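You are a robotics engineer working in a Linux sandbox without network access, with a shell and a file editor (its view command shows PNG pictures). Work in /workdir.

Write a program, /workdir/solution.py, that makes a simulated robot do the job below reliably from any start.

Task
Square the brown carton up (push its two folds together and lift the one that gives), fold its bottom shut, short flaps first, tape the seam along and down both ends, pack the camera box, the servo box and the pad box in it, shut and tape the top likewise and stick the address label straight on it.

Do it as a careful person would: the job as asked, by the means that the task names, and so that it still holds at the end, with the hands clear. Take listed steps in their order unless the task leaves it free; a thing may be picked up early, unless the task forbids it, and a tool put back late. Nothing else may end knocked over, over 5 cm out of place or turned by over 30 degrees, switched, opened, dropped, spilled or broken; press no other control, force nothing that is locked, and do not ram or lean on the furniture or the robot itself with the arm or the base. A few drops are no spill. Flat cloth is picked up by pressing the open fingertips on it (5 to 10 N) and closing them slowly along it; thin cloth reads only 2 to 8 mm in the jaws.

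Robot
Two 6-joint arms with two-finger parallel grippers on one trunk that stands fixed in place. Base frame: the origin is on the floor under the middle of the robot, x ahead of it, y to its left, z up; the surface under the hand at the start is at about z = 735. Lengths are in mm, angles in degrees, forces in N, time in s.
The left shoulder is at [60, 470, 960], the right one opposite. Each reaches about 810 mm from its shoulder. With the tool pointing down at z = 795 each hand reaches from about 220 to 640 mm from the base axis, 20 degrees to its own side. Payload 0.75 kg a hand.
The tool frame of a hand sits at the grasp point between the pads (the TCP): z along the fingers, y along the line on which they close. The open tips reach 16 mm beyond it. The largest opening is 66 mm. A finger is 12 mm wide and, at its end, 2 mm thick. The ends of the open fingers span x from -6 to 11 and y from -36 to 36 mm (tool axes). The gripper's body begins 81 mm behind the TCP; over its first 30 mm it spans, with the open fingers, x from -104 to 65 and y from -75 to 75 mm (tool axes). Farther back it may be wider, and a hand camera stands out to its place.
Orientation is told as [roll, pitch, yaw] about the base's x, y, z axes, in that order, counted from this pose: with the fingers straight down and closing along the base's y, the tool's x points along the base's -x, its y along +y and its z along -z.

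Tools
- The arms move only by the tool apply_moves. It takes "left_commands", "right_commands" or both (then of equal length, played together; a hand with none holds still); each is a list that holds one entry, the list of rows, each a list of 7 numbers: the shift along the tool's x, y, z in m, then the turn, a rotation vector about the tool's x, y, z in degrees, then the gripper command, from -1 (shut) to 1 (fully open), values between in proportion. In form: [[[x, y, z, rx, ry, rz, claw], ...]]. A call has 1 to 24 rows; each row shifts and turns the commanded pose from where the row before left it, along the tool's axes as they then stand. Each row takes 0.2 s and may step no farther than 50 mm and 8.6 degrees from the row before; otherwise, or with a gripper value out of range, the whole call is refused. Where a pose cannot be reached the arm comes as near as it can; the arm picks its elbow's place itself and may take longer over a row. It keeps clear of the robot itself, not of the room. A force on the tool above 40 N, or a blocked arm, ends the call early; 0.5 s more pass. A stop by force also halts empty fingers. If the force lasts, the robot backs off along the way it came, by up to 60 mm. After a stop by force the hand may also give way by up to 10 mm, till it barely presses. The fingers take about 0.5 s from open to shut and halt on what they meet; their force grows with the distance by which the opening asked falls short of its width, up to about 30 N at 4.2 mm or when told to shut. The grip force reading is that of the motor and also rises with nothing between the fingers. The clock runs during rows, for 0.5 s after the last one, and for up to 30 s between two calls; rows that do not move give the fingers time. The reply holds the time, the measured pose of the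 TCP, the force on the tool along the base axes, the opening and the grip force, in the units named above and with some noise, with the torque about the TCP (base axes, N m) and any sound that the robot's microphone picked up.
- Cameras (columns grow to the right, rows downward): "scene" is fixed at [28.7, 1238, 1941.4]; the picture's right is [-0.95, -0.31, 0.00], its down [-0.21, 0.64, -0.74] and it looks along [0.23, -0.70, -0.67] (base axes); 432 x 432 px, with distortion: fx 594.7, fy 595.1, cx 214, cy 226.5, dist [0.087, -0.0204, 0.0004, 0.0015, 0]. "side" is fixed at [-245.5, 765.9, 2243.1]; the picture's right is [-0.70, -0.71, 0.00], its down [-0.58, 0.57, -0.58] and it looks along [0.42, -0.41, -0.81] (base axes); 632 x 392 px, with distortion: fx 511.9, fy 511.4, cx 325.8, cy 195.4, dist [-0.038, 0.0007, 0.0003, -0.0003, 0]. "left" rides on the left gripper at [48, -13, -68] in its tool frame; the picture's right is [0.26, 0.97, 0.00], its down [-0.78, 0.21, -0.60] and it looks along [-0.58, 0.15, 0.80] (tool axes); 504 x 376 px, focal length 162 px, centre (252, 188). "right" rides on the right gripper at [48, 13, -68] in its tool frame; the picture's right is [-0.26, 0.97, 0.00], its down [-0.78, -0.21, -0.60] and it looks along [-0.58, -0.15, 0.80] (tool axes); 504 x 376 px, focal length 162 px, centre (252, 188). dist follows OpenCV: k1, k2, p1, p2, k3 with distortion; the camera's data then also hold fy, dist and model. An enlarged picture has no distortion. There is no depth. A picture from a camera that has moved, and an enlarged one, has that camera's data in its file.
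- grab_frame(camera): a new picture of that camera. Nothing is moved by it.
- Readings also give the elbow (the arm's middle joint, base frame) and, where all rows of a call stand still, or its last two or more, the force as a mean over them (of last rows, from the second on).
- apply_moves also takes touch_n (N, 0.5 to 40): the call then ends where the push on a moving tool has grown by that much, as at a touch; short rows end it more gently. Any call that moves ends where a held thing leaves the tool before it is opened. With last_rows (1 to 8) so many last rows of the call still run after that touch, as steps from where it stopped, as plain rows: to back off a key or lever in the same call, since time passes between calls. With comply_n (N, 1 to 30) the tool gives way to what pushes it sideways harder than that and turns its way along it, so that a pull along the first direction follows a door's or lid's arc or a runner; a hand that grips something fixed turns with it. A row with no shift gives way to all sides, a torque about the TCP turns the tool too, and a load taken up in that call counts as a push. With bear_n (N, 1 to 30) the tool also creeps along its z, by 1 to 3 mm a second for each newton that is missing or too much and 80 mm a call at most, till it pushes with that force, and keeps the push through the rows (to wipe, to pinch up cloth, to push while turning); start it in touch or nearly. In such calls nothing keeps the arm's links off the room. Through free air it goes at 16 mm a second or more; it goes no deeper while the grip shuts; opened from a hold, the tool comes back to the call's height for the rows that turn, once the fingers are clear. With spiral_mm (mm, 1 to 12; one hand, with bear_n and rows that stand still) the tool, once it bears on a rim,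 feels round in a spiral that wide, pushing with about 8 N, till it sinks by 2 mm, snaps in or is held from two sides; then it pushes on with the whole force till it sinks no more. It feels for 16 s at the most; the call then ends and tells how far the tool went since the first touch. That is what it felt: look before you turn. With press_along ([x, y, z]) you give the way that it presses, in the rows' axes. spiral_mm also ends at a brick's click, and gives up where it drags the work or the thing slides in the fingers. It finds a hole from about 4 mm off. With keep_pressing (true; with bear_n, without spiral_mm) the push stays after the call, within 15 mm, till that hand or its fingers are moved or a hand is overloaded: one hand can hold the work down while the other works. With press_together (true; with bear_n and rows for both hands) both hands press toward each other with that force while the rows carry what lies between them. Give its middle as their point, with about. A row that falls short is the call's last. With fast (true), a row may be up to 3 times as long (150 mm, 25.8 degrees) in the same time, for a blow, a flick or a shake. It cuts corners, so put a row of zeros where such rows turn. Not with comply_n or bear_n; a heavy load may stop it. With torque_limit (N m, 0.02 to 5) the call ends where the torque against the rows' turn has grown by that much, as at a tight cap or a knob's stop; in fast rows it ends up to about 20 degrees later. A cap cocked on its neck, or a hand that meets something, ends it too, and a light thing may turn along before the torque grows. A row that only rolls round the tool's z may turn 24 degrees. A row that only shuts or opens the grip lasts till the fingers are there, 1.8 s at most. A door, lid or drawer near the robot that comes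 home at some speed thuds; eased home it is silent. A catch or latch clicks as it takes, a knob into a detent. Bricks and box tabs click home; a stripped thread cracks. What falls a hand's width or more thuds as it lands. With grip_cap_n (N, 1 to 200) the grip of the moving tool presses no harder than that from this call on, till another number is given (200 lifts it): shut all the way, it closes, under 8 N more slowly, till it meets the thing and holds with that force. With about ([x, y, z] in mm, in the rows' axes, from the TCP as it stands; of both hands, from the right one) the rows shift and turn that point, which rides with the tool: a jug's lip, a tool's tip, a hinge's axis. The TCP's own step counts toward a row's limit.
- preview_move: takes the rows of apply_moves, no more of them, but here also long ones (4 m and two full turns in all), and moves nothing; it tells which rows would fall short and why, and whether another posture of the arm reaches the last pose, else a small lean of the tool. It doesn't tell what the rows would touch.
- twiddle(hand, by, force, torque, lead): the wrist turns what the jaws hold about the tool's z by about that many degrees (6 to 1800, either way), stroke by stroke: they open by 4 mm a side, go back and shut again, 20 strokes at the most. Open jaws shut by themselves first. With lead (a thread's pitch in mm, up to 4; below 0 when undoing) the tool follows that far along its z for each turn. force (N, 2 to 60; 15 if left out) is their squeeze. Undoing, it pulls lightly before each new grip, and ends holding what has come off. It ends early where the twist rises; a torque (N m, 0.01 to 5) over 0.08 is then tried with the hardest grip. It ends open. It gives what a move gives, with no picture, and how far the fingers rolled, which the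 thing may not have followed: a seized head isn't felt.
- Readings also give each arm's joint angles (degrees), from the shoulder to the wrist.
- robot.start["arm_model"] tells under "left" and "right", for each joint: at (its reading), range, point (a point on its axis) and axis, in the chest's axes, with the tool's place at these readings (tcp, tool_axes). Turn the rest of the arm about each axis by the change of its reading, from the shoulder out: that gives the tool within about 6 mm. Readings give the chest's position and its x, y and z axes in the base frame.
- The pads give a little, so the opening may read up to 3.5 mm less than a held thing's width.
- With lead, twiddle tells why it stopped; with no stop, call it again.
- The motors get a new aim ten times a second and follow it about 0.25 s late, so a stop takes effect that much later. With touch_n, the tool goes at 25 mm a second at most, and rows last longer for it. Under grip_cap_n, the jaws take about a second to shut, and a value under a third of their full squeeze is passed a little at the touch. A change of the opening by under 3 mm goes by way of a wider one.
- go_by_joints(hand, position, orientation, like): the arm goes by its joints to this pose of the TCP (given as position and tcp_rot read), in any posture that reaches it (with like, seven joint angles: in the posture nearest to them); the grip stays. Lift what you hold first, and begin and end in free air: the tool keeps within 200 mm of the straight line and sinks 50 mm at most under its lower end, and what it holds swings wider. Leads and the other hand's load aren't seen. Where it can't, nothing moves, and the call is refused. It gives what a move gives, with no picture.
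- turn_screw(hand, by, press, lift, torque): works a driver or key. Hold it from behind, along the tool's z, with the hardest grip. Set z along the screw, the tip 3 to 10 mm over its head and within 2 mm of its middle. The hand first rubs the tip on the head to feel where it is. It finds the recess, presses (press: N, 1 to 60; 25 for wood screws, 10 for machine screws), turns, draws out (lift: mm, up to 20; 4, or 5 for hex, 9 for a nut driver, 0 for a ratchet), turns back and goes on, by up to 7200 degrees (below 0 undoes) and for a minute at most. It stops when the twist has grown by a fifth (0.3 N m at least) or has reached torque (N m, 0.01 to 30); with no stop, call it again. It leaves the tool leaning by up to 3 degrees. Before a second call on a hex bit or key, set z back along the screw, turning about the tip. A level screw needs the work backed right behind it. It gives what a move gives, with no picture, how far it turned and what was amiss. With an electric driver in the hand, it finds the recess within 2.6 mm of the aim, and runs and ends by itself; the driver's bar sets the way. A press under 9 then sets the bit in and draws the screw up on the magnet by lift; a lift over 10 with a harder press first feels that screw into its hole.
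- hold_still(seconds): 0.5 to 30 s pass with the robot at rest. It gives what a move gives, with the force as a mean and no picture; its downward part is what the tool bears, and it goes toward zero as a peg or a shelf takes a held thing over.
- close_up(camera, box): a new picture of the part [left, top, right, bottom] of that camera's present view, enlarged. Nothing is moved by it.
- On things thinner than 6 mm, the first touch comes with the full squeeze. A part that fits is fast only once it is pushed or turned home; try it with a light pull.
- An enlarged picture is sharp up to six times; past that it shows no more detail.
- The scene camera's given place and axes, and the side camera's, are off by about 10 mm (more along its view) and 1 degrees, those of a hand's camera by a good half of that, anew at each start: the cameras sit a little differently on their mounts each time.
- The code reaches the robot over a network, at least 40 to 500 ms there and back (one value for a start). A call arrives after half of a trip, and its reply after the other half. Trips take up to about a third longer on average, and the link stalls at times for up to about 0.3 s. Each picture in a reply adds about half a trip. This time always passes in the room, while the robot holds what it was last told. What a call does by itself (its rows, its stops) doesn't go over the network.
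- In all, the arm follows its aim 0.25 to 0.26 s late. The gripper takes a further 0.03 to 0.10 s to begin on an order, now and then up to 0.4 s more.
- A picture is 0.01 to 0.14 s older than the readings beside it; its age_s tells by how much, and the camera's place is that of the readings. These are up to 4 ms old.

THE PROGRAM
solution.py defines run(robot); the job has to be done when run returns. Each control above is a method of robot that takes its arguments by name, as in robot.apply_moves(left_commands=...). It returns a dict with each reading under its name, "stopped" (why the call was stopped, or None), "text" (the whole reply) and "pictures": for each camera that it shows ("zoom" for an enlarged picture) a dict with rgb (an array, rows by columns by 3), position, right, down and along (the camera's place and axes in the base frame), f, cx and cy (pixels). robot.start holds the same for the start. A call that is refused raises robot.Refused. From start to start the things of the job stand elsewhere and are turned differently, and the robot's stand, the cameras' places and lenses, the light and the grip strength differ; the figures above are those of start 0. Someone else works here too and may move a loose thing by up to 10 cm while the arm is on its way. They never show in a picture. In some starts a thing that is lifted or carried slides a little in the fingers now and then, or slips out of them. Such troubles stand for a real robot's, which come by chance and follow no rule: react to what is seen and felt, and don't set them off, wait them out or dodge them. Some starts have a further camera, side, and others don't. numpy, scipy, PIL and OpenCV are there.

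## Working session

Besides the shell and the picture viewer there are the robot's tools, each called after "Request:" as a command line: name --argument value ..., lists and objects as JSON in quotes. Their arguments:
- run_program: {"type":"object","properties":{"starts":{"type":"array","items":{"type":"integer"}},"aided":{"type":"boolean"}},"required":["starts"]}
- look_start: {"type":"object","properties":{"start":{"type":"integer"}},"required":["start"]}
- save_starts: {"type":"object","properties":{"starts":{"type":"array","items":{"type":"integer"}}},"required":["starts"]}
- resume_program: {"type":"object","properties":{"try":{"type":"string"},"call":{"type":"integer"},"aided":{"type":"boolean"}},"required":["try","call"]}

Start 0 reads:
time_s: 0.0
left_position: [408.5, 330.2, 1008.8]
left_tcp_rot: [0.3, 0.5, 0.0]
left_force: [0.0, 1.0, -0.2]
left_moment: [0.03, 0.01, -0.01]
left_opening: 65.9
left_gripper_force: 0.0
left_joint angles: [21.9, 4.1, 0.0, 94.8, -0.1, 81.7, 21.8]
left_elbow: [133.6, 439.6, 1254.4]
right_position: [287.6, -37.4, 1054.9]
right_tcp_rot: [-0.7, 0.3, 0.0]
right_force: [0.2, -0.9, -0.4]
right_moment: [0.0, 0.0, -0.01]
right_opening: 66.1
right_gripper_force: 0.0
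right_joint angles: [62.2, 29.1, 0.0, 49.1, 0.0, 102.6, 62.2]
right_elbow: [153.7, -298.3, 1194.5]
chest position: [0.0, -0.1, 959.9]
chest axes: [[1.0, 0.0, 0.0], [0.0, 1.0, 0.0], [0.0, 0.0, 1.0]]
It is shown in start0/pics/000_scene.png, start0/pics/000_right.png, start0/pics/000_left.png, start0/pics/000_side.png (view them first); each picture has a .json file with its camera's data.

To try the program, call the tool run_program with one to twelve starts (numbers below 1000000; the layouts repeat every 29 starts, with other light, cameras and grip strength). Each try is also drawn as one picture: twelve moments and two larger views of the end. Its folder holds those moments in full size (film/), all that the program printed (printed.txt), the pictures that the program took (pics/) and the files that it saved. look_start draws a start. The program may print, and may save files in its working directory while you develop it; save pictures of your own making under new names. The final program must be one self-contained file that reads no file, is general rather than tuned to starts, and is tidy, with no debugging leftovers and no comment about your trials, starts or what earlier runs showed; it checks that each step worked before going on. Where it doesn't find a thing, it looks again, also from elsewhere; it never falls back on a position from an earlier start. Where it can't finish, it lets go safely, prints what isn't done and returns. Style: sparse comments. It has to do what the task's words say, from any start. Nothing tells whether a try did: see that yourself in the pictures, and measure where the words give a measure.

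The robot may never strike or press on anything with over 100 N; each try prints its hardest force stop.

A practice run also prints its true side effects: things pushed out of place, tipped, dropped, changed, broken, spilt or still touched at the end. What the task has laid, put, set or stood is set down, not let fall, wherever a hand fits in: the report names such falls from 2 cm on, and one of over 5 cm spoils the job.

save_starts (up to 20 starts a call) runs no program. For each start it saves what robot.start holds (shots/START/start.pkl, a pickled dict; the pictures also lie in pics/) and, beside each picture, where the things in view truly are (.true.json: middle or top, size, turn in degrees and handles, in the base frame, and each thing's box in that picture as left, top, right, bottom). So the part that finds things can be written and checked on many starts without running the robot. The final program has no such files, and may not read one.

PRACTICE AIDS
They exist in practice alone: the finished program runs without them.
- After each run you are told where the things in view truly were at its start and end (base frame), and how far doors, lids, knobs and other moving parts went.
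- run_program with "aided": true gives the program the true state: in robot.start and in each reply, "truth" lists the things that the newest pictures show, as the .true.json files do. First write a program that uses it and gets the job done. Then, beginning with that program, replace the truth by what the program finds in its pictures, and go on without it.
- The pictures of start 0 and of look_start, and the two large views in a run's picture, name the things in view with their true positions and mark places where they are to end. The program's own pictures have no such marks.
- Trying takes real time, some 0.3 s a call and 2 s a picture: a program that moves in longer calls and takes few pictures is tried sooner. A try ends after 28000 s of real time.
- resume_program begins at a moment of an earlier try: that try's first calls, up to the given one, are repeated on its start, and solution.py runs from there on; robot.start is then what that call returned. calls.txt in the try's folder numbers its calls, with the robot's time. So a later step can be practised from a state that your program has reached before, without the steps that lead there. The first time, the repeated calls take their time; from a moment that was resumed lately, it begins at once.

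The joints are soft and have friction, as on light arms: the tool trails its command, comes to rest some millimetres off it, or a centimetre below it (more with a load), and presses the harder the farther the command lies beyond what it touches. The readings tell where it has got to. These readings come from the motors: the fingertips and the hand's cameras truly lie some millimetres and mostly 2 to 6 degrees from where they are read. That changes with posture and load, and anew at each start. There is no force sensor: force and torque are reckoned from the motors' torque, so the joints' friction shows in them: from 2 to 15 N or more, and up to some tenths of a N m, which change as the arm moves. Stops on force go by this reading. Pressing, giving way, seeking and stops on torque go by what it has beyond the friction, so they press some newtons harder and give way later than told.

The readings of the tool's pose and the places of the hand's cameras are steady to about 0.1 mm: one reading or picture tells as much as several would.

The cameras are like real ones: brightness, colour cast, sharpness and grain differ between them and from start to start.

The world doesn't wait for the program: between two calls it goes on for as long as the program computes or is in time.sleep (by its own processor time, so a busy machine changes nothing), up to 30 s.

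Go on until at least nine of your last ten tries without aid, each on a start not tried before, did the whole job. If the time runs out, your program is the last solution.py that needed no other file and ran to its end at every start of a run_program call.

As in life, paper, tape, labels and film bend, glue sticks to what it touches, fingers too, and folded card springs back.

```bash
cd /workdir; ls -laR . | head -50; nproc; free -g; python3 -c "import cv2, scipy, numpy; print(cv2.__version__, scipy.__version__, numpy.__version__)"
```

```text
.:
total 16
drwxr-xr-x  4 agent agent 4096 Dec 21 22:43 .
drwxr-xr-x 22 root  root  4096 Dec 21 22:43 ..
drwxr-xr-x  2 agent agent 4096 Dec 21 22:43 pics
drwxr-xr-x  3 agent agent 4096 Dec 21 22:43 start0

./pics:
total 8
drwxr-xr-x 2 agent agent 4096 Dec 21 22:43 .
drwxr-xr-x 4 agent agent 4096 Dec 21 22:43 ..

./start0:
total 12
drwxr-xr-x 3 agent agent 4096 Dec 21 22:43 .
drwxr-xr-x 4 agent agent 4096 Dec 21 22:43 ..
drwxr-xr-x 2 agent agent 4096 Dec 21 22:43 pics

./start0/pics:
total 1104
drwxr-xr-x 2 agent agent   4096 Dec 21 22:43 .
drwxr-xr-x 3 agent agent   4096 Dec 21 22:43 ..
-rw-r--r-- 1 agent agent    195 Jan  1  1970 000_left.json
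-rw-r--r-- 1 agent agent 240445 Jan  1  1970 000_left.png
-rw-r--r-- 1 agent agent    197 Jan  1  1970 000_right.json
-rw-r--r-- 1 agent agent 246910 Jan  1  1970 000_right.png
-rw-r--r-- 1 agent agent    273 Jan  1  1970 000_scene.json
-rw-r--r-- 1 agent agent 274323 Jan  1  1970 000_scene.png
-rw-r--r-- 1 agent agent    275 Jan  1  1970 000_side.json
-rw-r--r-- 1 agent agent 338386 Jan  1  1970 000_side.png
2
               total        used        free      shared  buff/cache   available
Mem:               3           0           3           0           0           3
Swap:              0           0           0
4.12.0 1.16.1 2.3.5
```

View /workdir/start0/pics/000_scene.png

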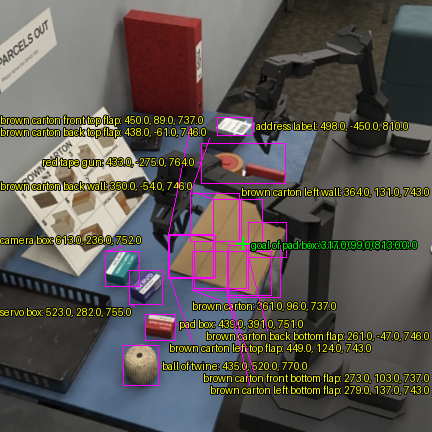

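View /workdir/start0/pics/000_side.png

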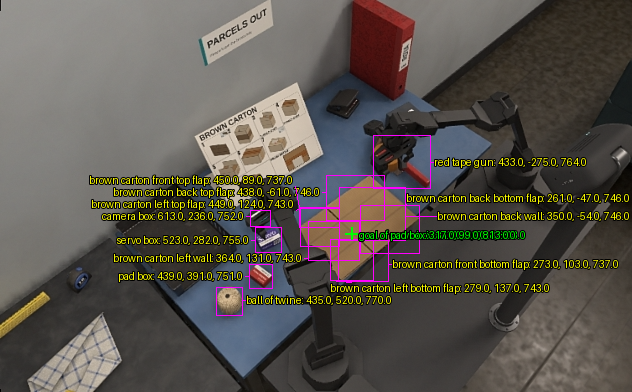

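View /workdir/start0/pics/000_left.png

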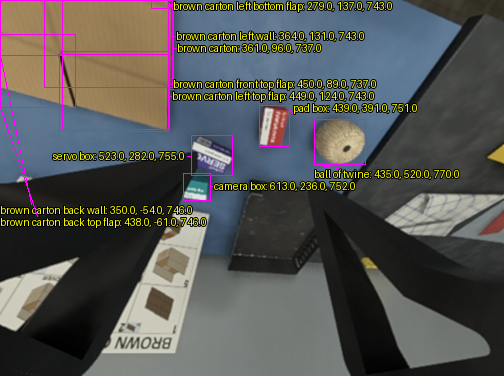

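View /workdir/start0/pics/000_right.png

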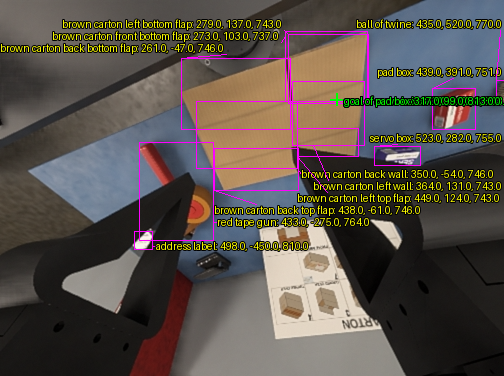

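Request:
save_starts --starts '[0,1,2,3,4,5,6,7,8,9]'

```text
shots/0: start.pkl, pics/000_scene.true.json, pics/000_right.true.json, pics/000_left.true.json, pics/000_side.true.json
shots/1: start.pkl, pics/000_scene.true.json, pics/000_right.true.json, pics/000_left.true.json, pics/000_side.true.json
shots/2: start.pkl, pics/000_scene.true.json, pics/000_right.true.json, pics/000_left.true.json, pics/000_side.true.json
shots/3: start.pkl, pics/000_scene.true.json, pics/000_right.true.json, pics/000_left.true.json, pics/000_side.true.json
shots/4: start.pkl, pics/000_scene.true.json, pics/000_right.true.json, pics/000_left.true.json, pics/000_side.true.json
shots/5: start.pkl, pics/000_scene.true.json, pics/000_right.true.json, pics/000_left.true.json, pics/000_side.true.json
shots/6: start.pkl, pics/000_scene.true.json, pics/000_right.true.json, pics/000_left.true.json, pics/000_side.true.json
shots/7: start.pkl, pics/000_scene.true.json, pics/000_right.true.json, pics/000_left.true.json, pics/000_side.true.json
shots/8: start.pkl, pics/000_scene.true.json, pics/000_right.true.json, pics/000_left.true.json, pics/000_side.true.json
shots/9: start.pkl, pics/000_scene.true.json, pics/000_right.true.json, pics/000_left.true.json, pics/000_side.true.json
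```

```bash
cd /workdir; cat start0/pics/*.json; ls -R shots | head -40; cat shots/0/pics/*scene.true.json
```

```text
{"position": [362.1, 317.7, 1077.1], "right": [-0.2565, 0.9665, 0.0059], "down": [0.7807, 0.2036, 0.5908], "along": [0.5699, 0.1562, -0.8067], "f": 161.6, "cx": 252.0, "cy": 188.0, "age_s": 0.04}{"position": [241.0, -24.2, 1122.5], "right": [0.2548, 0.9668, -0.0139], "down": [0.7799, -0.197, 0.5941], "along": [0.5717, -0.1622, -0.8043], "f": 161.6, "cx": 252.0, "cy": 188.0, "age_s": 0.034}{"position": [28.7, 1238.0, 1941.4], "right": [-0.9508, -0.3097, 0.0], "down": [-0.2082, 0.6391, -0.7404], "along": [0.2293, -0.704, -0.6722], "f": 594.7, "cx": 214.0, "cy": 226.5, "fy": 595.1, "dist": [0.087, -0.0204, 0.0004, 0.0015, 0], "model": "radial", "age_s": 0.087}{"position": [-245.5, 765.9, 2243.1], "right": [-0.6999, -0.7143, 0.0], "down": [-0.581, 0.5693, -0.5817], "along": [0.4155, -0.4071, -0.8134], "f": 511.9, "cx": 325.8, "cy": 195.4, "fy": 511.4, "dist": [-0.038, 0.0007, 0.0003, -0.0003, 0], "model": "radial", "age_s": 0.096}shots:
0
1
2
3
4
5
6
7
8
9

shots/0:
pics
start.pkl

shots/0/pics:
000_left.json
000_left.png
000_left.true.json
000_right.json
000_right.png
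000_right.true.json
000_scene.json
000_scene.png
000_scene.true.json
000_side.json
000_side.png
000_side.true.json

shots/1:
pics
start.pkl

shots/1/pics:
000_left.json
000_left.png
000_left.true.json
000_right.json
000_right.png
{"time_s": 0.0, "things": [{"name": "brown carton", "centre": [361.0, 96.0, 737.0], "size": [220.0, 101.0, 4.0], "yaw": -94.0, "tilt": 0, "foot_top_z": [735.0, 738.0], "box": [192, 251, 248, 290]}, {"name": "camera box", "centre": [613.0, 236.0, 752.0], "size": [90.0, 52.0, 34.0], "yaw": 89.0, "tilt": 0, "foot_top_z": [735.0, 769.0], "box": [105, 251, 139, 286]}, {"name": "brown carton inside", "top": [317.0, 99.0, 813.0], "size": [208.0, 138.0], "yaw": -94.0}, {"name": "servo box", "centre": [523.0, 282.0, 755.0], "size": [75.0, 45.0, 40.0], "yaw": -104.0, "tilt": 0, "foot_top_z": [735.0, 775.0], "box": [129, 270, 162, 304]}, {"name": "pad box", "centre": [439.0, 391.0, 751.0], "size": [65.0, 42.0, 32.0], "yaw": 6.0, "tilt": 0, "foot_top_z": [735.0, 767.0], "box": [145, 314, 175, 340]}, {"name": "address label", "centre": [498.0, -450.0, 810.0], "size": [76.0, 100.0, 0.0], "yaw": -100.0, "tilt": 0, "foot_top_z": [809.0, 811.0], "box": [217, 117, 252, 135]}, {"name": "ball of twine", "centre": [435.0, 520.0, 770.0], "size": [73.0, 73.0, 70.0], "yaw": -90.0, "tilt": 0, "foot_top_z": [735.0, 805.0], "box": [123, 345, 158, 385]}, {"name": "brown carton back bottom flap", "centre": [261.0, -47.0, 746.0], "handles": [[229.0, -80.0, 746.0]], "moves": "turns", "axis": [-0.08, -1.0, 0.0], "pivot": [299.0, -50.0, 746.0], "now": 0.0, "shut_open": [90.0, 0.0], "box": [248, 222, 286, 257]}, {"name": "brown carton back wall", "centre": [350.0, -54.0, 746.0], "moves": "turns", "axis": [-1.0, 0.08, 0.0], "pivot": [341.0, -163.0, 744.0], "now": 178.0, "shut_open":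 [90.0, 0.0], "box": [213, 199, 262, 251]}, {"name": "brown carton left wall", "centre": [364.0, 131.0, 743.0], "moves": "turns", "axis": [-1.0, 0.08, 0.0], "pivot": [358.0, 56.0, 744.0], "now": 2.0, "shut_open": [90.0, 0.0], "box": [194, 241, 246, 288]}, {"name": "brown carton left top flap", "centre": [449.0, 124.0, 743.0], "handles": [[479.0, 122.0, 743.0]], "moves": "turns", "axis": [0.08, 1.0, -0.03], "pivot": [411.0, 127.0, 743.0], "now": 0.0, "shut_open": [90.0, 0.0], "box": [169, 235, 215, 277]}, {"name": "brown carton back top flap", "centre": [438.0, -61.0, 746.0], "handles": [[468.0, -63.0, 746.0]], "moves": "turns", "axis": [0.08, 1.0, 0.0], "pivot": [400.0, -58.0, 746.0], "now": 0.0, "shut_open": [90.0, 0.0], "box": [190, 193, 239, 241]}, {"name": "brown carton front bottom flap", "centre": [273.0, 103.0, 737.0], "handles": [[246.0, 141.0, 737.0]], "moves": "turns", "axis": [0.08, 1.0, 0.0], "pivot": [311.0, 100.0, 737.0], "now": 0.0, "shut_open": [90.0, 0.0], "box": [228, 245, 280, 297]}, {"name": "brown carton left bottom flap", "centre": [279.0, 137.0, 743.0], "handles": [[248.0, 116.0, 744.0]], "moves": "turns", "axis": [-0.08, -1.0, 0.03], "pivot": [318.0, 134.0, 743.0], "now": 0.0, "shut_open": [90.0, 0.0], "box": [227, 251, 271, 295]}, {"name": "brown carton front top flap", "centre": [450.0, 89.0, 737.0], "handles": [[480.0, 86.0, 737.0]], "moves": "turns", "axis": [-0.08, -1.0, 0.0], "pivot": [412.0, 92.0, 737.0], "now": 0.0, "shut_open": [90.0, 0.0], "box": [168, 234, 213, 278]}, {"name": "red tape gun", "centre": [433.0, -275.0, 764.0], "size": [307.0, 125.0, 58.0], "yaw": -5.0, "tilt": 0, "foot_top_z": [735.0, 793.0], "handles": [[338.0, -284.0, 764.0]], "box": [201, 143, 285, 183]}]}
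```

```bash
cd /workdir; python3 -c "
import pickle, json
s=pickle.load(open('shots/0/start.pkl','rb'))
for k,v in s.items():
    if k=='pictures':
        for c,p in v.items(): print(c,{a:(b if a!='rgb' else b.shape) for a,b in p.items()})
    else: print(k,':',v)
import glob
for i in range(10):
    names={}
    for f in glob.glob(f'shots/{i}/pics/*.true.json'):
        for t in json.load(open(f))['things']: names[t['name']]=t
    print(i)
    for n,t in names.items():
        if 'flap' in n or 'wall' in n: continue
        print('   ',n,t.get('centre',t.get('top')),t.get('size'),t.get('yaw'))
"

```

```text
stopped : None
text : time_s: 0.0
left_position: [408.5, 330.2, 1008.8]
left_tcp_rot: [0.3, 0.5, 0.0]
left_force: [0.0, 1.0, -0.2]
left_moment: [0.03, 0.01, -0.01]
left_opening: 65.9
left_gripper_force: 0.0
left_joint angles: [21.9, 4.1, 0.0, 94.8, -0.1, 81.7, 21.8]
left_elbow: [133.6, 439.6, 1254.4]
right_position: [287.6, -37.4, 1054.9]
right_tcp_rot: [-0.7, 0.3, 0.0]
right_force: [0.2, -0.9, -0.4]
right_moment: [0.0, 0.0, -0.01]
right_opening: 66.1
right_gripper_force: 0.0
right_joint angles: [62.2, 29.1, 0.0, 49.1, 0.0, 102.6, 62.2]
right_elbow: [153.7, -298.3, 1194.5]
chest position: [0.0, -0.1, 959.9]
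chest axes: [[1.0, 0.0, 0.0], [0.0, 1.0, 0.0], [0.0, 0.0, 1.0]]
time_s : 0.0
left_position : [408.5, 330.2, 1008.8]
left_tcp_rot : [0.3, 0.5, 0.0]
left_force : [0.0, 1.0, -0.2]
left_moment : [0.03, 0.01, -0.01]
left_opening : 65.9
left_gripper_force : 0.0
left_joint angles : [21.9, 4.1, 0.0, 94.8, -0.1, 81.7, 21.8]
left_elbow : [133.6, 439.6, 1254.4]
right_position : [287.6, -37.4, 1054.9]
right_tcp_rot : [-0.7, 0.3, 0.0]
right_force : [0.2, -0.9, -0.4]
right_moment : [0.0, 0.0, -0.01]
right_opening : 66.1
right_gripper_force : 0.0
right_joint angles : [62.2, 29.1, 0.0, 49.1, 0.0, 102.6, 62.2]
right_elbow : [153.7, -298.3, 1194.5]
chest position : [0.0, -0.1, 959.9]
chest axes : [[1.0, 0.0, 0.0], [0.0, 1.0, 0.0], [0.0, 0.0, 1.0]]
scene {'position': array([  28.7, 1238. , 1941.4]), 'right': array([-0.9508, -0.3097,  0.    ]), 'down': array([-0.2082,  0.6391, -0.7404]), 'along': array([ 0.2293, -0.704 , -0.6722]), 'f': 594.7, 'cx': 214.0, 'cy': 226.5, 'fy': 595.1, 'dist': array([ 0.087 , -0.0204,  0.0004,  0.0015,  0.    ]), 'model': 'radial', 'age_s': 0.087, 'rgb': (432, 432, 3)}
right {'position': array([ 241. ,  -24.2, 1122.5]), 'right': array([ 0.2548,  0.9668, -0.0139]), 'down': array([ 0.7799, -0.197 ,  0.5941]), 'along': array([ 0.5717, -0.1622, -0.8043]), 'f': 161.6, 'cx': 252.0, 'cy': 188.0, 'age_s': 0.034, 'rgb': (376, 504, 3)}
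left {'position': array([ 362.1,  317.7, 1077.1]), 'right': array([-0.2565,  0.9665,  0.0059]), 'down': array([0.7807, 0.2036, 0.5908]), 'along': array([ 0.5699,  0.1562, -0.8067]), 'f': 161.6, 'cx': 252.0, 'cy': 188.0, 'age_s': 0.04, 'rgb': (376, 504, 3)}
side {'position': array([-245.5,  765.9, 2243.1]), 'right': array([-0.6999, -0.7143,  0.    ]), 'down': array([-0.581 ,  0.5693, -0.5817]), 'along': array([ 0.4155, -0.4071, -0.8134]), 'f': 511.9, 'cx': 325.8, 'cy': 195.4, 'fy': 511.4, 'dist': array([-0.038 ,  0.0007,  0.0003, -0.0003,  0.    ]), 'model': 'radial', 'age_s': 0.096, 'rgb': (392, 632, 3)}
arm_model : {'left': {'at': [21.88, 4.12, 0.0, 94.76, -0.05, 81.68, 21.85], 'range': [[-175.0, 175.0], [-104.0, 70.0], [0.0, 0.0], [2.0, 178.0], [-175.0, 175.0], [-105.0, 126.0], [-175.0, 175.0]], 'point': [[60.0, 470.0, -48.0], [60.0, 470.0, 0.0], [60.0, 470.0, 0.0], [135.1, 439.8, 295.0], [318.5, 366.2, 264.1], [410.2, 329.4, 248.7], [409.3, 329.9, 143.9]], 'axis': [[0.0, 0.0, -1.0], [0.3726, 0.928, 0.0], [0.0, 0.0, 0.0], [0.3726, 0.928, 0.0], [-0.9169, 0.3681, 0.1543], [0.3727, 0.9279, 0.0009], [0.0088, -0.0045, 1.0]], 'slides': [False, False, False, False, False, False, False], 'tcp': [408.5, 330.3, 48.9], 'tool_axes': [[-1.0, -0.0002, 0.008], [-0.0002, 1.0, 0.0045], [-0.008, 0.0045, -1.0]]}, 'right': {'at': [62.25, 29.11, 0.0, 49.09, 0.03, 102.58, 62.17], 'range': [[-175.0, 175.0], [-104.0, 70.0], [0.0, 0.0], [2.0, 178.0], [-175.0, 175.0], [-105.0, 126.0], [-175.0, 175.0]], 'point': [[60.0, -470.0, -48.1], [60.0, -470.0, 0.0], [60.0, -470.0, 0.0], [152.2, -294.8, 233.1], [243.3, -121.6, 274.1], [288.9, -34.9, 294.5], [288.2, -36.2, 189.8]], 'axis': [[0.0, 0.0, 1.0], [-0.885, 0.4657, 0.0], [0.0, 0.0, 0.0], [-0.885, 0.4657, 0.0], [0.4558, 0.8662, 0.2046], [-0.885, 0.4656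, 0.0004], [-0.0067, -0.0117, -0.9999]], 'slides': [False, False, False, False, False, False, False], 'tcp': [287.7, -37.3, 94.8], 'tool_axes': [[-1.0, -0.0005, 0.0059], [-0.0006, 0.9999, -0.0117], [-0.0059, -0.0117, -0.9999]]}}
0
    brown carton [361.0, 96.0, 737.0] [220.0, 101.0, 4.0] -94.0
    camera box [613.0, 236.0, 752.0] [90.0, 52.0, 34.0] 89.0
    brown carton inside [317.0, 99.0, 813.0] [208.0, 138.0] -94.0
    servo box [523.0, 282.0, 755.0] [75.0, 45.0, 40.0] -104.0
    pad box [439.0, 391.0, 751.0] [65.0, 42.0, 32.0] 6.0
    address label [498.0, -450.0, 810.0] [76.0, 100.0, 0.0] -100.0
    ball of twine [435.0, 520.0, 770.0] [73.0, 73.0, 70.0] -90.0
    red tape gun [433.0, -275.0, 764.0] [307.0, 125.0, 58.0] -5.0
1
    brown carton [412.0, 195.0, 737.0] [220.0, 101.0, 4.0] -110.0
    camera box [352.0, 493.0, 752.0] [90.0, 52.0, 34.0] 26.0
    brown carton inside [370.0, 210.0, 813.0] [208.0, 138.0] -110.0
    servo box [380.0, 396.0, 755.0] [75.0, 45.0, 40.0] 8.0
    pad box [489.0, 375.0, 751.0] [65.0, 42.0, 32.0] -33.0
    address label [415.0, -287.0, 810.0] [76.0, 100.0, 0.0] -89.0
    red tape gun [511.0, -131.0, 764.0] [307.0, 125.0, 58.0] 5.0
2
    brown carton [371.0, 203.0, 737.0] [220.0, 101.0, 4.0] -53.0
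    camera box [435.0, 428.0, 752.0] [90.0, 52.0, 34.0] -157.0
    brown carton inside [335.0, 177.0, 813.0] [208.0, 138.0] -53.0
    servo box [564.0, 275.0, 755.0] [75.0, 45.0, 40.0] -160.0
    pad box [576.0, 361.0, 751.0] [65.0, 42.0, 32.0] -3.0
    address label [504.0, -429.0, 810.0] [76.0, 100.0, 0.0] -64.0
    ball of twine [435.0, 570.0, 770.0] [73.0, 73.0, 70.0] -90.0
    red tape gun [476.0, -205.0, 764.0] [307.0, 125.0, 58.0] 7.0
3
    brown carton [396.0, 57.0, 737.0] [220.0, 101.0, 4.0] -76.0
    camera box [627.0, 90.0, 752.0] [90.0, 52.0, 34.0] 59.0
    brown carton inside [353.0, 46.0, 813.0] [208.0, 138.0] -76.0
    servo box [348.0, 297.0, 755.0] [75.0, 45.0, 40.0] -35.0
    pad box [458.0, 318.0, 751.0] [65.0, 42.0, 32.0] 67.0
    address label [378.0, -461.0, 810.0] [76.0, 100.0, 0.0] -71.0
    red tape gun [482.0, -271.0, 764.0] [307.0, 125.0, 58.0] 4.0
    ball of twine [485.0, 520.0, 770.0] [73.0, 73.0, 70.0] -90.0
4
    brown carton [535.0, 175.0, 737.0] [220.0, 101.0, 4.0] -90.0
    camera box [738.0, 374.0, 752.0] [90.0, 52.0, 34.0] -7.0
    brown carton inside [490.0, 175.0, 813.0] [208.0, 138.0] -90.0
    servo box [447.0, 454.0, 755.0] [75.0, 45.0, 40.0] 118.0
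    pad box [556.0, 370.0, 751.0] [65.0, 42.0, 32.0] -69.0
    address label [503.0, -335.0, 810.0] [76.0, 100.0, 0.0] -90.0
    red tape gun [544.0, -186.0, 764.0] [307.0, 125.0, 58.0] 2.0
5
    brown carton [352.0, 107.0, 737.0] [220.0, 101.0, 4.0] -62.0
    camera box [372.0, 333.0, 752.0] [90.0, 52.0, 34.0] 22.0
    brown carton inside [312.0, 86.0, 813.0] [208.0, 138.0] -62.0
    servo box [490.0, 302.0, 755.0] [75.0, 45.0, 40.0] -31.0
    pad box [570.0, 131.0, 751.0] [65.0, 42.0, 32.0] 144.0
    address label [333.0, -451.0, 810.0] [76.0, 100.0, 0.0] -81.0
6
    brown carton [535.0, 175.0, 737.0] [220.0, 101.0, 4.0] -90.0
    camera box [591.0, 466.0, 752.0] [90.0, 52.0, 34.0] -102.0
    brown carton inside [490.0, 175.0, 813.0] [208.0, 138.0] -90.0
    servo box [380.0, 458.0, 755.0] [75.0, 45.0, 40.0] 71.0
    pad box [717.0, 330.0, 751.0] [65.0, 42.0, 32.0] 27.0
    address label [503.0, -335.0, 810.0] [76.0, 100.0, 0.0] -90.0
    ball of twine [535.0, 620.0, 770.0] [73.0, 73.0, 70.0] -90.0
7
    camera box [538.0, 330.0, 752.0] [90.0, 52.0, 34.0] -72.0
    brown carton inside [295.0, 116.0, 813.0] [208.0, 138.0] -73.0
    servo box [336.0, 359.0, 755.0] [75.0, 45.0, 40.0] 40.0
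    pad box [445.0, 320.0, 751.0] [65.0, 42.0, 32.0] -60.0
    address label [406.0, -410.0, 810.0] [76.0, 100.0, 0.0] -87.0
    red tape gun [507.0, -238.0, 764.0] [307.0, 125.0, 58.0] 8.0
    ball of twine [435.0, 570.0, 770.0] [73.0, 73.0, 70.0] -90.0
8
    brown carton [458.0, 158.0, 737.0] [220.0, 101.0, 4.0] -71.0
    camera box [631.0, 278.0, 752.0] [90.0, 52.0, 34.0] 85.0
    brown carton inside [415.0, 143.0, 813.0] [208.0, 138.0] -71.0
    servo box [480.0, 388.0, 755.0] [75.0, 45.0, 40.0] 170.0
    pad box [737.0, 291.0, 751.0] [65.0, 42.0, 32.0] -172.0
    address label [492.0, -415.0, 810.0] [76.0, 100.0, 0.0] -77.0
    ball of twine [535.0, 570.0, 770.0] [73.0, 73.0, 70.0] -90.0
9
    brown carton [501.0, 212.0, 737.0] [220.0, 101.0, 4.0] -89.0
    camera box [471.0, 402.0, 752.0] [90.0, 52.0, 34.0] -40.0
    brown carton inside [457.0, 212.0, 813.0] [208.0, 138.0] -89.0
    servo box [471.0, 516.0, 755.0] [75.0, 45.0, 40.0] -68.0
    pad box [687.0, 331.0, 751.0] [65.0, 42.0, 32.0] 162.0
    address label [452.0, -326.0, 810.0] [76.0, 100.0, 0.0] -78.0
    red tape gun [523.0, -133.0, 764.0] [307.0, 125.0, 58.0] -10.0
    ball of twine [535.0, 670.0, 770.0] [73.0, 73.0, 70.0] -90.0
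```

```bash
cd /workdir; cat > solution.py <<'EOF'
import numpy as np
from PIL import Image
def run(robot):
    def cu(cam, box, name):
        r = robot.close_up(camera=cam, box=box)
        print(r['text'][:300], {k:(v if k!='rgb' else v.shape) for k,v in r['pictures']['zoom'].items()})
        Image.fromarray(r['pictures']['zoom']['rgb']).save(name+'.png')
    cu('side',[190,75,335,205],'sheet_side')
    cu('scene',[10,105,150,280],'sheet_scene')
    cu('scene',[195,105,295,205],'gun_scene')
    cu('side',[360,110,450,200],'gun_side')
    cu('scene',[160,180,300,320],'carton_scene')
    cu('right',[255,215,405,345],'sheet_right')
    print([m for m in dir(robot) if not m.startswith('_')])
EOF
```

```text
(no output)
```

Request:
run_program --starts '[0]' --aided true

```text
start 0: the program ran to its end; ended at 3 s after 6 calls; force stops 0; side effects: none; picture: runs/002_start0/film.png
truly, at the start (base frame, mm): brown carton middle [361.0, 96.0, 737.0], turned -94.0 degrees; camera box middle [613.0, 236.0, 752.0], turned 89.0 degrees; brown carton inside top [317.0, 99.0, 813.0], turned -94.0 degrees; servo box middle [523.0, 282.0, 755.0], turned -104.0 degrees; pad box middle [439.0, 391.0, 751.0], turned 6.0 degrees; address label middle [498.0, -450.0, 810.0], turned -100.0 degrees; ball of twine middle [435.0, 520.0, 770.0], turned -90.0 degrees; brown carton back bottom flap middle [261.0, -47.0, 746.0], turned to 0.0 degrees (shut 90.0, open 0.0); brown carton back wall middle [350.0, -54.0, 746.0], turned to 178.0 degrees (shut 90.0, open 0.0); brown carton left wall middle [364.0, 131.0, 743.0], turned to 2.0 degrees (shut 90.0, open 0.0); brown carton left top flap middle [449.0, 124.0, 743.0], turned to 0.0 degrees (shut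 90.0, open 0.0); brown carton back top flap middle [438.0, -61.0, 746.0], turned to 0.0 degrees (shut 90.0, open 0.0); brown carton front bottom flap middle [273.0, 103.0, 737.0], turned to 0.0 degrees (shut 90.0, open 0.0); brown carton left bottom flap middle [279.0, 137.0, 743.0], turned to 0.0 degrees (shut 90.0, open 0.0); brown carton front top flap middle [450.0, 89.0, 737.0], turned to 0.0 degrees (shut 90.0, open 0.0); red tape gun middle [433.0, -275.0, 764.0], turned -5.0 degrees
truly, at the end (base frame, mm): brown carton middle [361.0, 96.0, 737.0], turned -94.0 degrees; camera box middle [613.0, 236.0, 752.0], turned 89.0 degrees; brown carton inside top [317.0, 99.0, 813.0], turned -94.0 degrees; servo box middle [523.0, 282.0, 755.0], turned -104.0 degrees; pad box middle [439.0, 391.0, 751.0], turned 6.0 degrees; address label middle [498.0, -450.0, 810.0], turned -100.0 degrees; ball of twine middle [435.0, 520.0, 770.0], turned -90.0 degrees; brown carton back bottom flap middle [261.0, -47.0, 746.0], turned to 0.0 degrees (shut 90.0, open 0.0); brown carton back wall middle [350.0, -54.0, 746.0], turned to 178.0 degrees (shut 90.0, open 0.0); brown carton left wall middle [364.0, 131.0, 743.0], turned to 2.0 degrees (shut 90.0, open 0.0); brown carton left top flap middle [449.0, 124.0, 743.0], turned to 0.0 degrees (shut 90.0, open 0.0); brown carton back top flap middle [438.0, -61.0, 746.0], turned to 0.0 degrees (shut 90.0, open 0.0); brown carton front bottom flap middle [273.0, 103.0, 737.0], turned to 0.0 degrees (shut 90.0, open 0.0); brown carton left bottom flap middle [279.0, 137.0, 743.0], turned to 0.0 degrees (shut 90.0, open 0.0); brown carton front top flap middle [450.0, 89.0, 737.0], turned to 0.0 degrees (shut 90.0, open 0.0);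 red tape gun middle [433.0, -275.0, 764.0], turned -5.0 degrees
truly, parts that move: brown carton back bottom flap turns from 90 (shut) to 0 (open) degrees: 0 at the start, 0 to 0 on the way, 0 at the end; brown carton back wall turns from 90 (shut) to 0 (open) degrees: 178 at the start, 178 to 178 on the way, 178 at the end; brown carton left wall turns from 90 (shut) to 0 (open) degrees: 2 at the start, 2 to 2 on the way, 2 at the end; brown carton left top flap turns from 90 (shut) to 0 (open) degrees: 0 at the start, 0 to 0 on the way, 0 at the end; brown carton back top flap turns from 90 (shut) to 0 (open) degrees: 0 at the start, 0 to 0 on the way, 0 at the end; brown carton front bottom flap turns from 90 (shut) to 0 (open) degrees: 0 at the start, 0 to 0 on the way, 0 at the end; brown carton left bottom flap turns from 90 (shut) to 0 (open) degrees: 0 at the start, 0 to 0 on the way, 0 at the end; brown carton front top flap turns from 90 (shut) to 0 (open) degrees: 0 at the start, 0 to 0 on the way, 0 at the end
2.98 times; it has an f, cx and cy of its own {'position': array([-245.5,  765.9, 2243.1]), 'right': array([-0.6999, -0.7143,  0.    ]), 'down': array([-0.581 ,  0.5693, -0.5817]), 'along': array([ 0.4155, -0.4071, -0.8134]), 'f': 1524.2, 'cx': 505.3, 'cy': 360.6, 'age_s': 0.066, 'rgb': (389, 632, 3)}
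2.48 times; it has an f, cx and cy of its own {'position': array([  28.7, 1238. , 1941.4]), 'right': array([-0.9508, -0.3097,  0.    ]), 'down': array([-0.2082,  0.6391, -0.7404]), 'along': array([ 0.2293, -0.704 , -0.6722]), 'f': 1474.0, 'cx': 545.6, 'cy': 299.6, 'age_s': 0.06, 'rgb': (432, 432, 3)}
4.32 times; it has an f, cx and cy of its own {'position': array([  28.7, 1238. , 1941.4]), 'right': array([-0.9508, -0.3097,  0.    ]), 'down': array([-0.2082,  0.6391, -0.7404]), 'along': array([ 0.2293, -0.704 , -0.6722]), 'f': 2571.8, 'cx': 82.2, 'cy': 523.9, 'age_s': 0.079, 'rgb': (432, 432, 3)}
4.31 times; it has an f, cx and cy of its own {'position': array([-245.5,  765.9, 2243.1]), 'right': array([-0.6999, -0.7143,  0.    ]), 'down': array([-0.581 ,  0.5693, -0.5817]), 'along': array([ 0.4155, -0.4071, -0.8134]), 'f': 2205.6, 'cx': -26.3, 'cy': 369.4, 'age_s': 0.108, 'rgb': (389, 632, 3)}
3.09 times; it has an f, cx and cy of its own {'position': array([  28.7, 1238. , 1941.4]), 'right': array([-0.9508, -0.3097,  0.    ]), 'down': array([-0.2082,  0.6391, -0.7404]), 'along': array([ 0.2293, -0.704 , -0.6722]), 'f': 1839.0, 'cx': 166.7, 'cy': 143.6, 'age_s': 0.055, 'rgb': (432, 432, 3)}
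2.89 times; it has an f, cx and cy of its own {'position': array([ 241. ,  -24.2, 1122.6]), 'right': array([ 0.2547,  0.9669, -0.0136]), 'down': array([ 0.7799, -0.197 ,  0.5941]), 'along': array([ 0.5718, -0.1619, -0.8043]), 'f': 467.4, 'cx': 26.4, 'cy': -78.1, 'age_s': 0.015, 'rgb': (376, 504, 3)}
['Refused', 'start']
```

```bash
cd /workdir; ls -R runs | head -50; cat runs/002_start0/calls.txt
```

```text
runs:
002_start0

runs/002_start0:
calls.txt
carton_scene.png
film
film.png
gun_scene.png
gun_side.png
pics
printed.txt
sheet_right.png
sheet_scene.png
sheet_side.png
solution.py

runs/002_start0/film:
00_0s.png
01_0s.png
02_0s.png
03_0s.png
04_0s.png
05_0s.png
06_3s.png
07_3s.png
08_3s.png
09_3s.png
10_3s.png
11_3s.png

runs/002_start0/pics:
000_left.json
000_left.png
000_right.json
000_right.png
000_scene.json
000_scene.png
000_side.json
000_side.png
001_zoom.json
001_zoom.png
002_zoom.json
002_zoom.png
003_zoom.json
003_zoom.png
004_zoom.json
004_zoom.png
005_zoom.json
005_zoom.png
1 0.2 s close_up
2 0.6 s close_up
3 1.1 s close_up
4 1.5 s close_up
5 2.0 s close_up
6 2.5 s close_up
```

View /workdir/runs/002_start0/film.png

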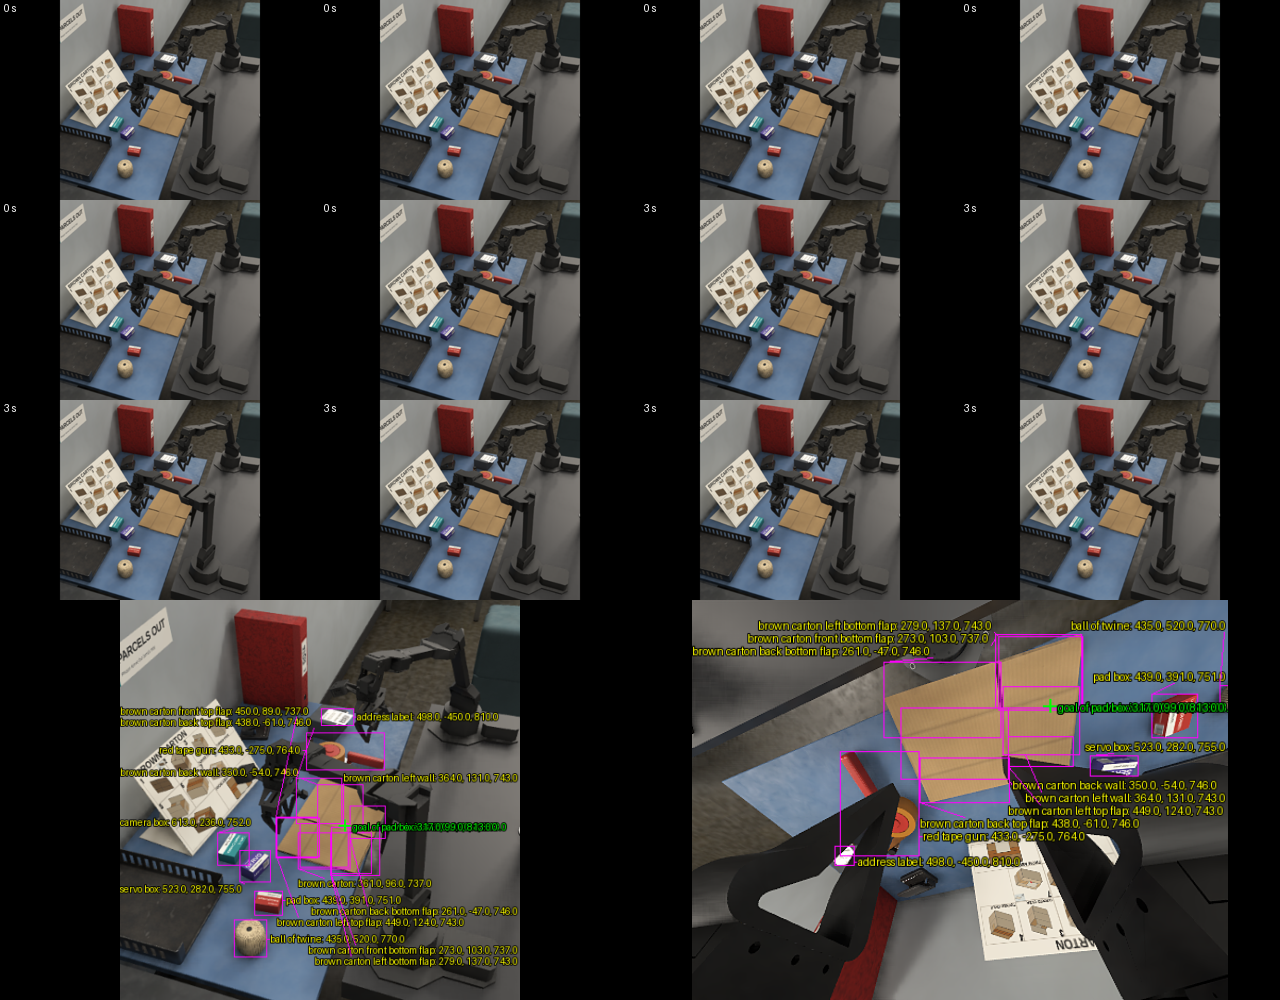

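```bash
cd /workdir/runs/002_start0; python3 -c "
from PIL import Image
a=Image.open('sheet_side.png').resize((1264,778),Image.LANCZOS); a.save('/tmp/a.png')
ims=[Image.open(n+'.png') for n in ['gun_scene','gun_side','carton_scene','sheet_scene']]
W=Image.new('RGB',(1064,864))
W.paste(ims[0],(0,0));W.paste(ims[1],(432,0));W.paste(ims[2],(0,432));W.paste(ims[3],(432,432));W.save('/tmp/b.png')
"
```

```text
(no output)
```

View /tmp/a.png

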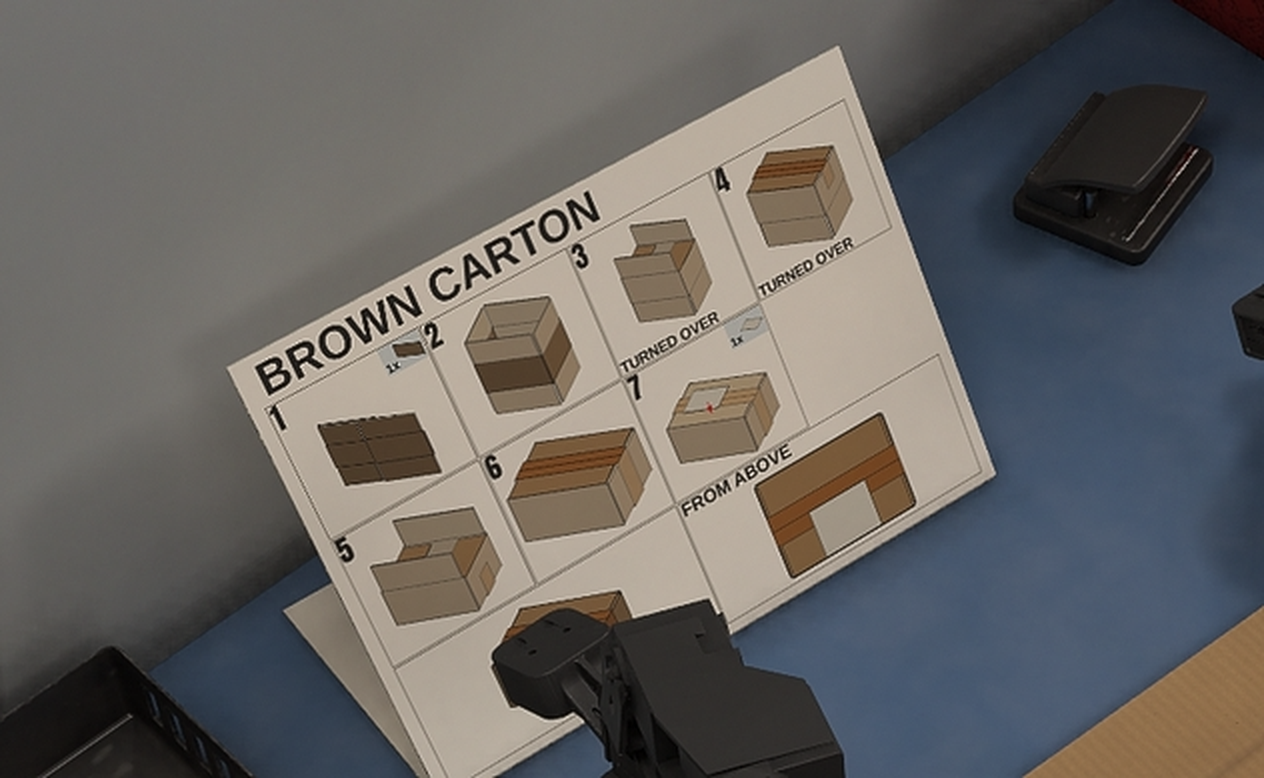

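View /tmp/b.png

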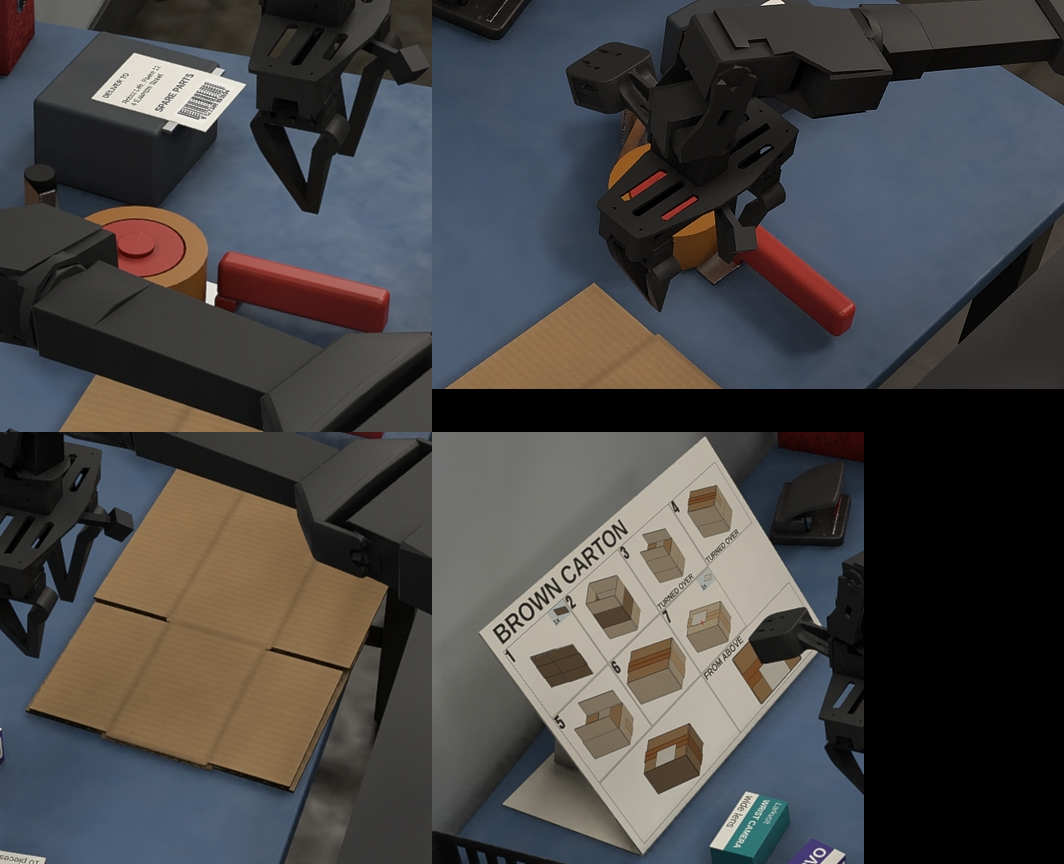

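```bash
mkdir -p /workdir/dev; cd /workdir/dev; cat > lib0.py <<'EOF'
import time
import numpy as np
import cv2
from PIL import Image
from scipy.spatial.transform import Rotation as Rot
np.set_printoptions(precision=1, suppress=True, linewidth=200)
R0 = np.diag([-1.0, 1.0, -1.0])
def rpy(r, p, y): return Rot.from_euler('xyz', [r, p, y], degrees=True).as_matrix() @ R0
def to_rpy(R): return Rot.from_matrix(R @ R0).as_euler('xyz', degrees=True)
def rv(v): return Rot.from_rotvec(np.radians(v)).as_matrix()
def vr(R): return np.degrees(Rot.from_matrix(R).as_rotvec())
def A(*a): return np.array(a, float)
class Bot:
    def __init__(s, robot):
        s.r = robot; s.last = robot.start
        s.cmd = {}; s.grip = {}
        for h in ('left', 'right'):
            s.cmd[h] = s.pose(h); s.grip[h] = 1.0
    def pose(s, h):
        return np.array(s.last[h + '_position'], float), rpy(*s.last[h + '_tcp_rot'])
    def go(s, left=None, right=None, step=30, turn=7, **kw):
        tg = {h: t for h, t in (('left', left), ('right', right)) if t is not None}
        n = 1
        for h, t in tg.items():
            p, R = s.cmd[h]
            n = max(n, int(np.ceil(np.linalg.norm(t[0] - p) / step)), int(np.ceil(np.linalg.norm(vr(R.T @ t[1])) / turn)))
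        rows = {}
        for h, t in tg.items():
            p, R = s.cmd[h]
            w = vr(R.T @ t[1]) / n; d = (t[0] - p) / n / 1000
            if len(t) > 2: s.grip[h] = t[2]
            rows[h] = []
            for i in range(n):
                rows[h].append([*map(float, R.T @ d), *map(float, w), s.grip[h]]); R = R @ rv(w)
            s.cmd[h] = (np.array(t[0], float), t[1])
        for i in range(0, n, 24):
            t0 = time.time()
            s.last = s.r.apply_moves(**{h + '_commands': [rows[h][i:i + 24]] for h in tg}, **kw)
            for h in tg:
                p, R = s.pose(h)
                print(h, 'cmd', s.cmd[h][0], 'err', p - s.cmd[h][0], vr(R @ s.cmd[h][1].T), 'F', s.last[h + '_force'], 'q', s.last[h + '_joint angles'], s.last['stopped'], list(s.last.get('pictures', {})), round(time.time() - t0, 2))
    def snap(s, cam, name, box=None):
        r = s.r.close_up(camera=cam, box=box) if box else s.r.grab_frame(camera=cam)
        p = r['pictures']['zoom' if box else cam]
        Image.fromarray(p['rgb']).save(name + '.png')
        return p
EOF
cat > e1.py <<'EOF'
def run(robot):
    b = Bot(robot)
    b.go(right=(A(360,-290,930), rpy(0,0,0)), left=(A(400,420,1050), rpy(0,0,0)))
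    print(b.last['text']); print(b.last.keys())
    b.snap('right','r1'); b.snap('right','r1z',[150,40,400,230])
    b.go(right=(A(470,-290,900), rpy(0,20,0)))
    b.snap('right','r2'); b.snap('right','r2z',[150,40,400,230])
    b.go(right=(A(560,-290,860), rpy(0,20,0)))
    b.snap('right','r3'); b.snap('right','r3z',[150,40,400,230])
    b.go(right=(A(450,-450,930), rpy(0,0,0)))
    b.snap('right','r4'); b.snap('right','r4z',[150,40,400,230])
    b.go(right=(A(350,-600,1050), rpy(0,0,0)))
    b.snap('side','s1',[365,115,455,195]); b.snap('scene','s2',[195,110,295,195]);
    b.snap('side','s3',[370,120,420,170]); b.snap('scene','s4',[195,130,265,190]);
    print(b.last.get('truth'))
EOF
cat lib0.py e1.py > ../solution.py
```

```text
(no output)
```

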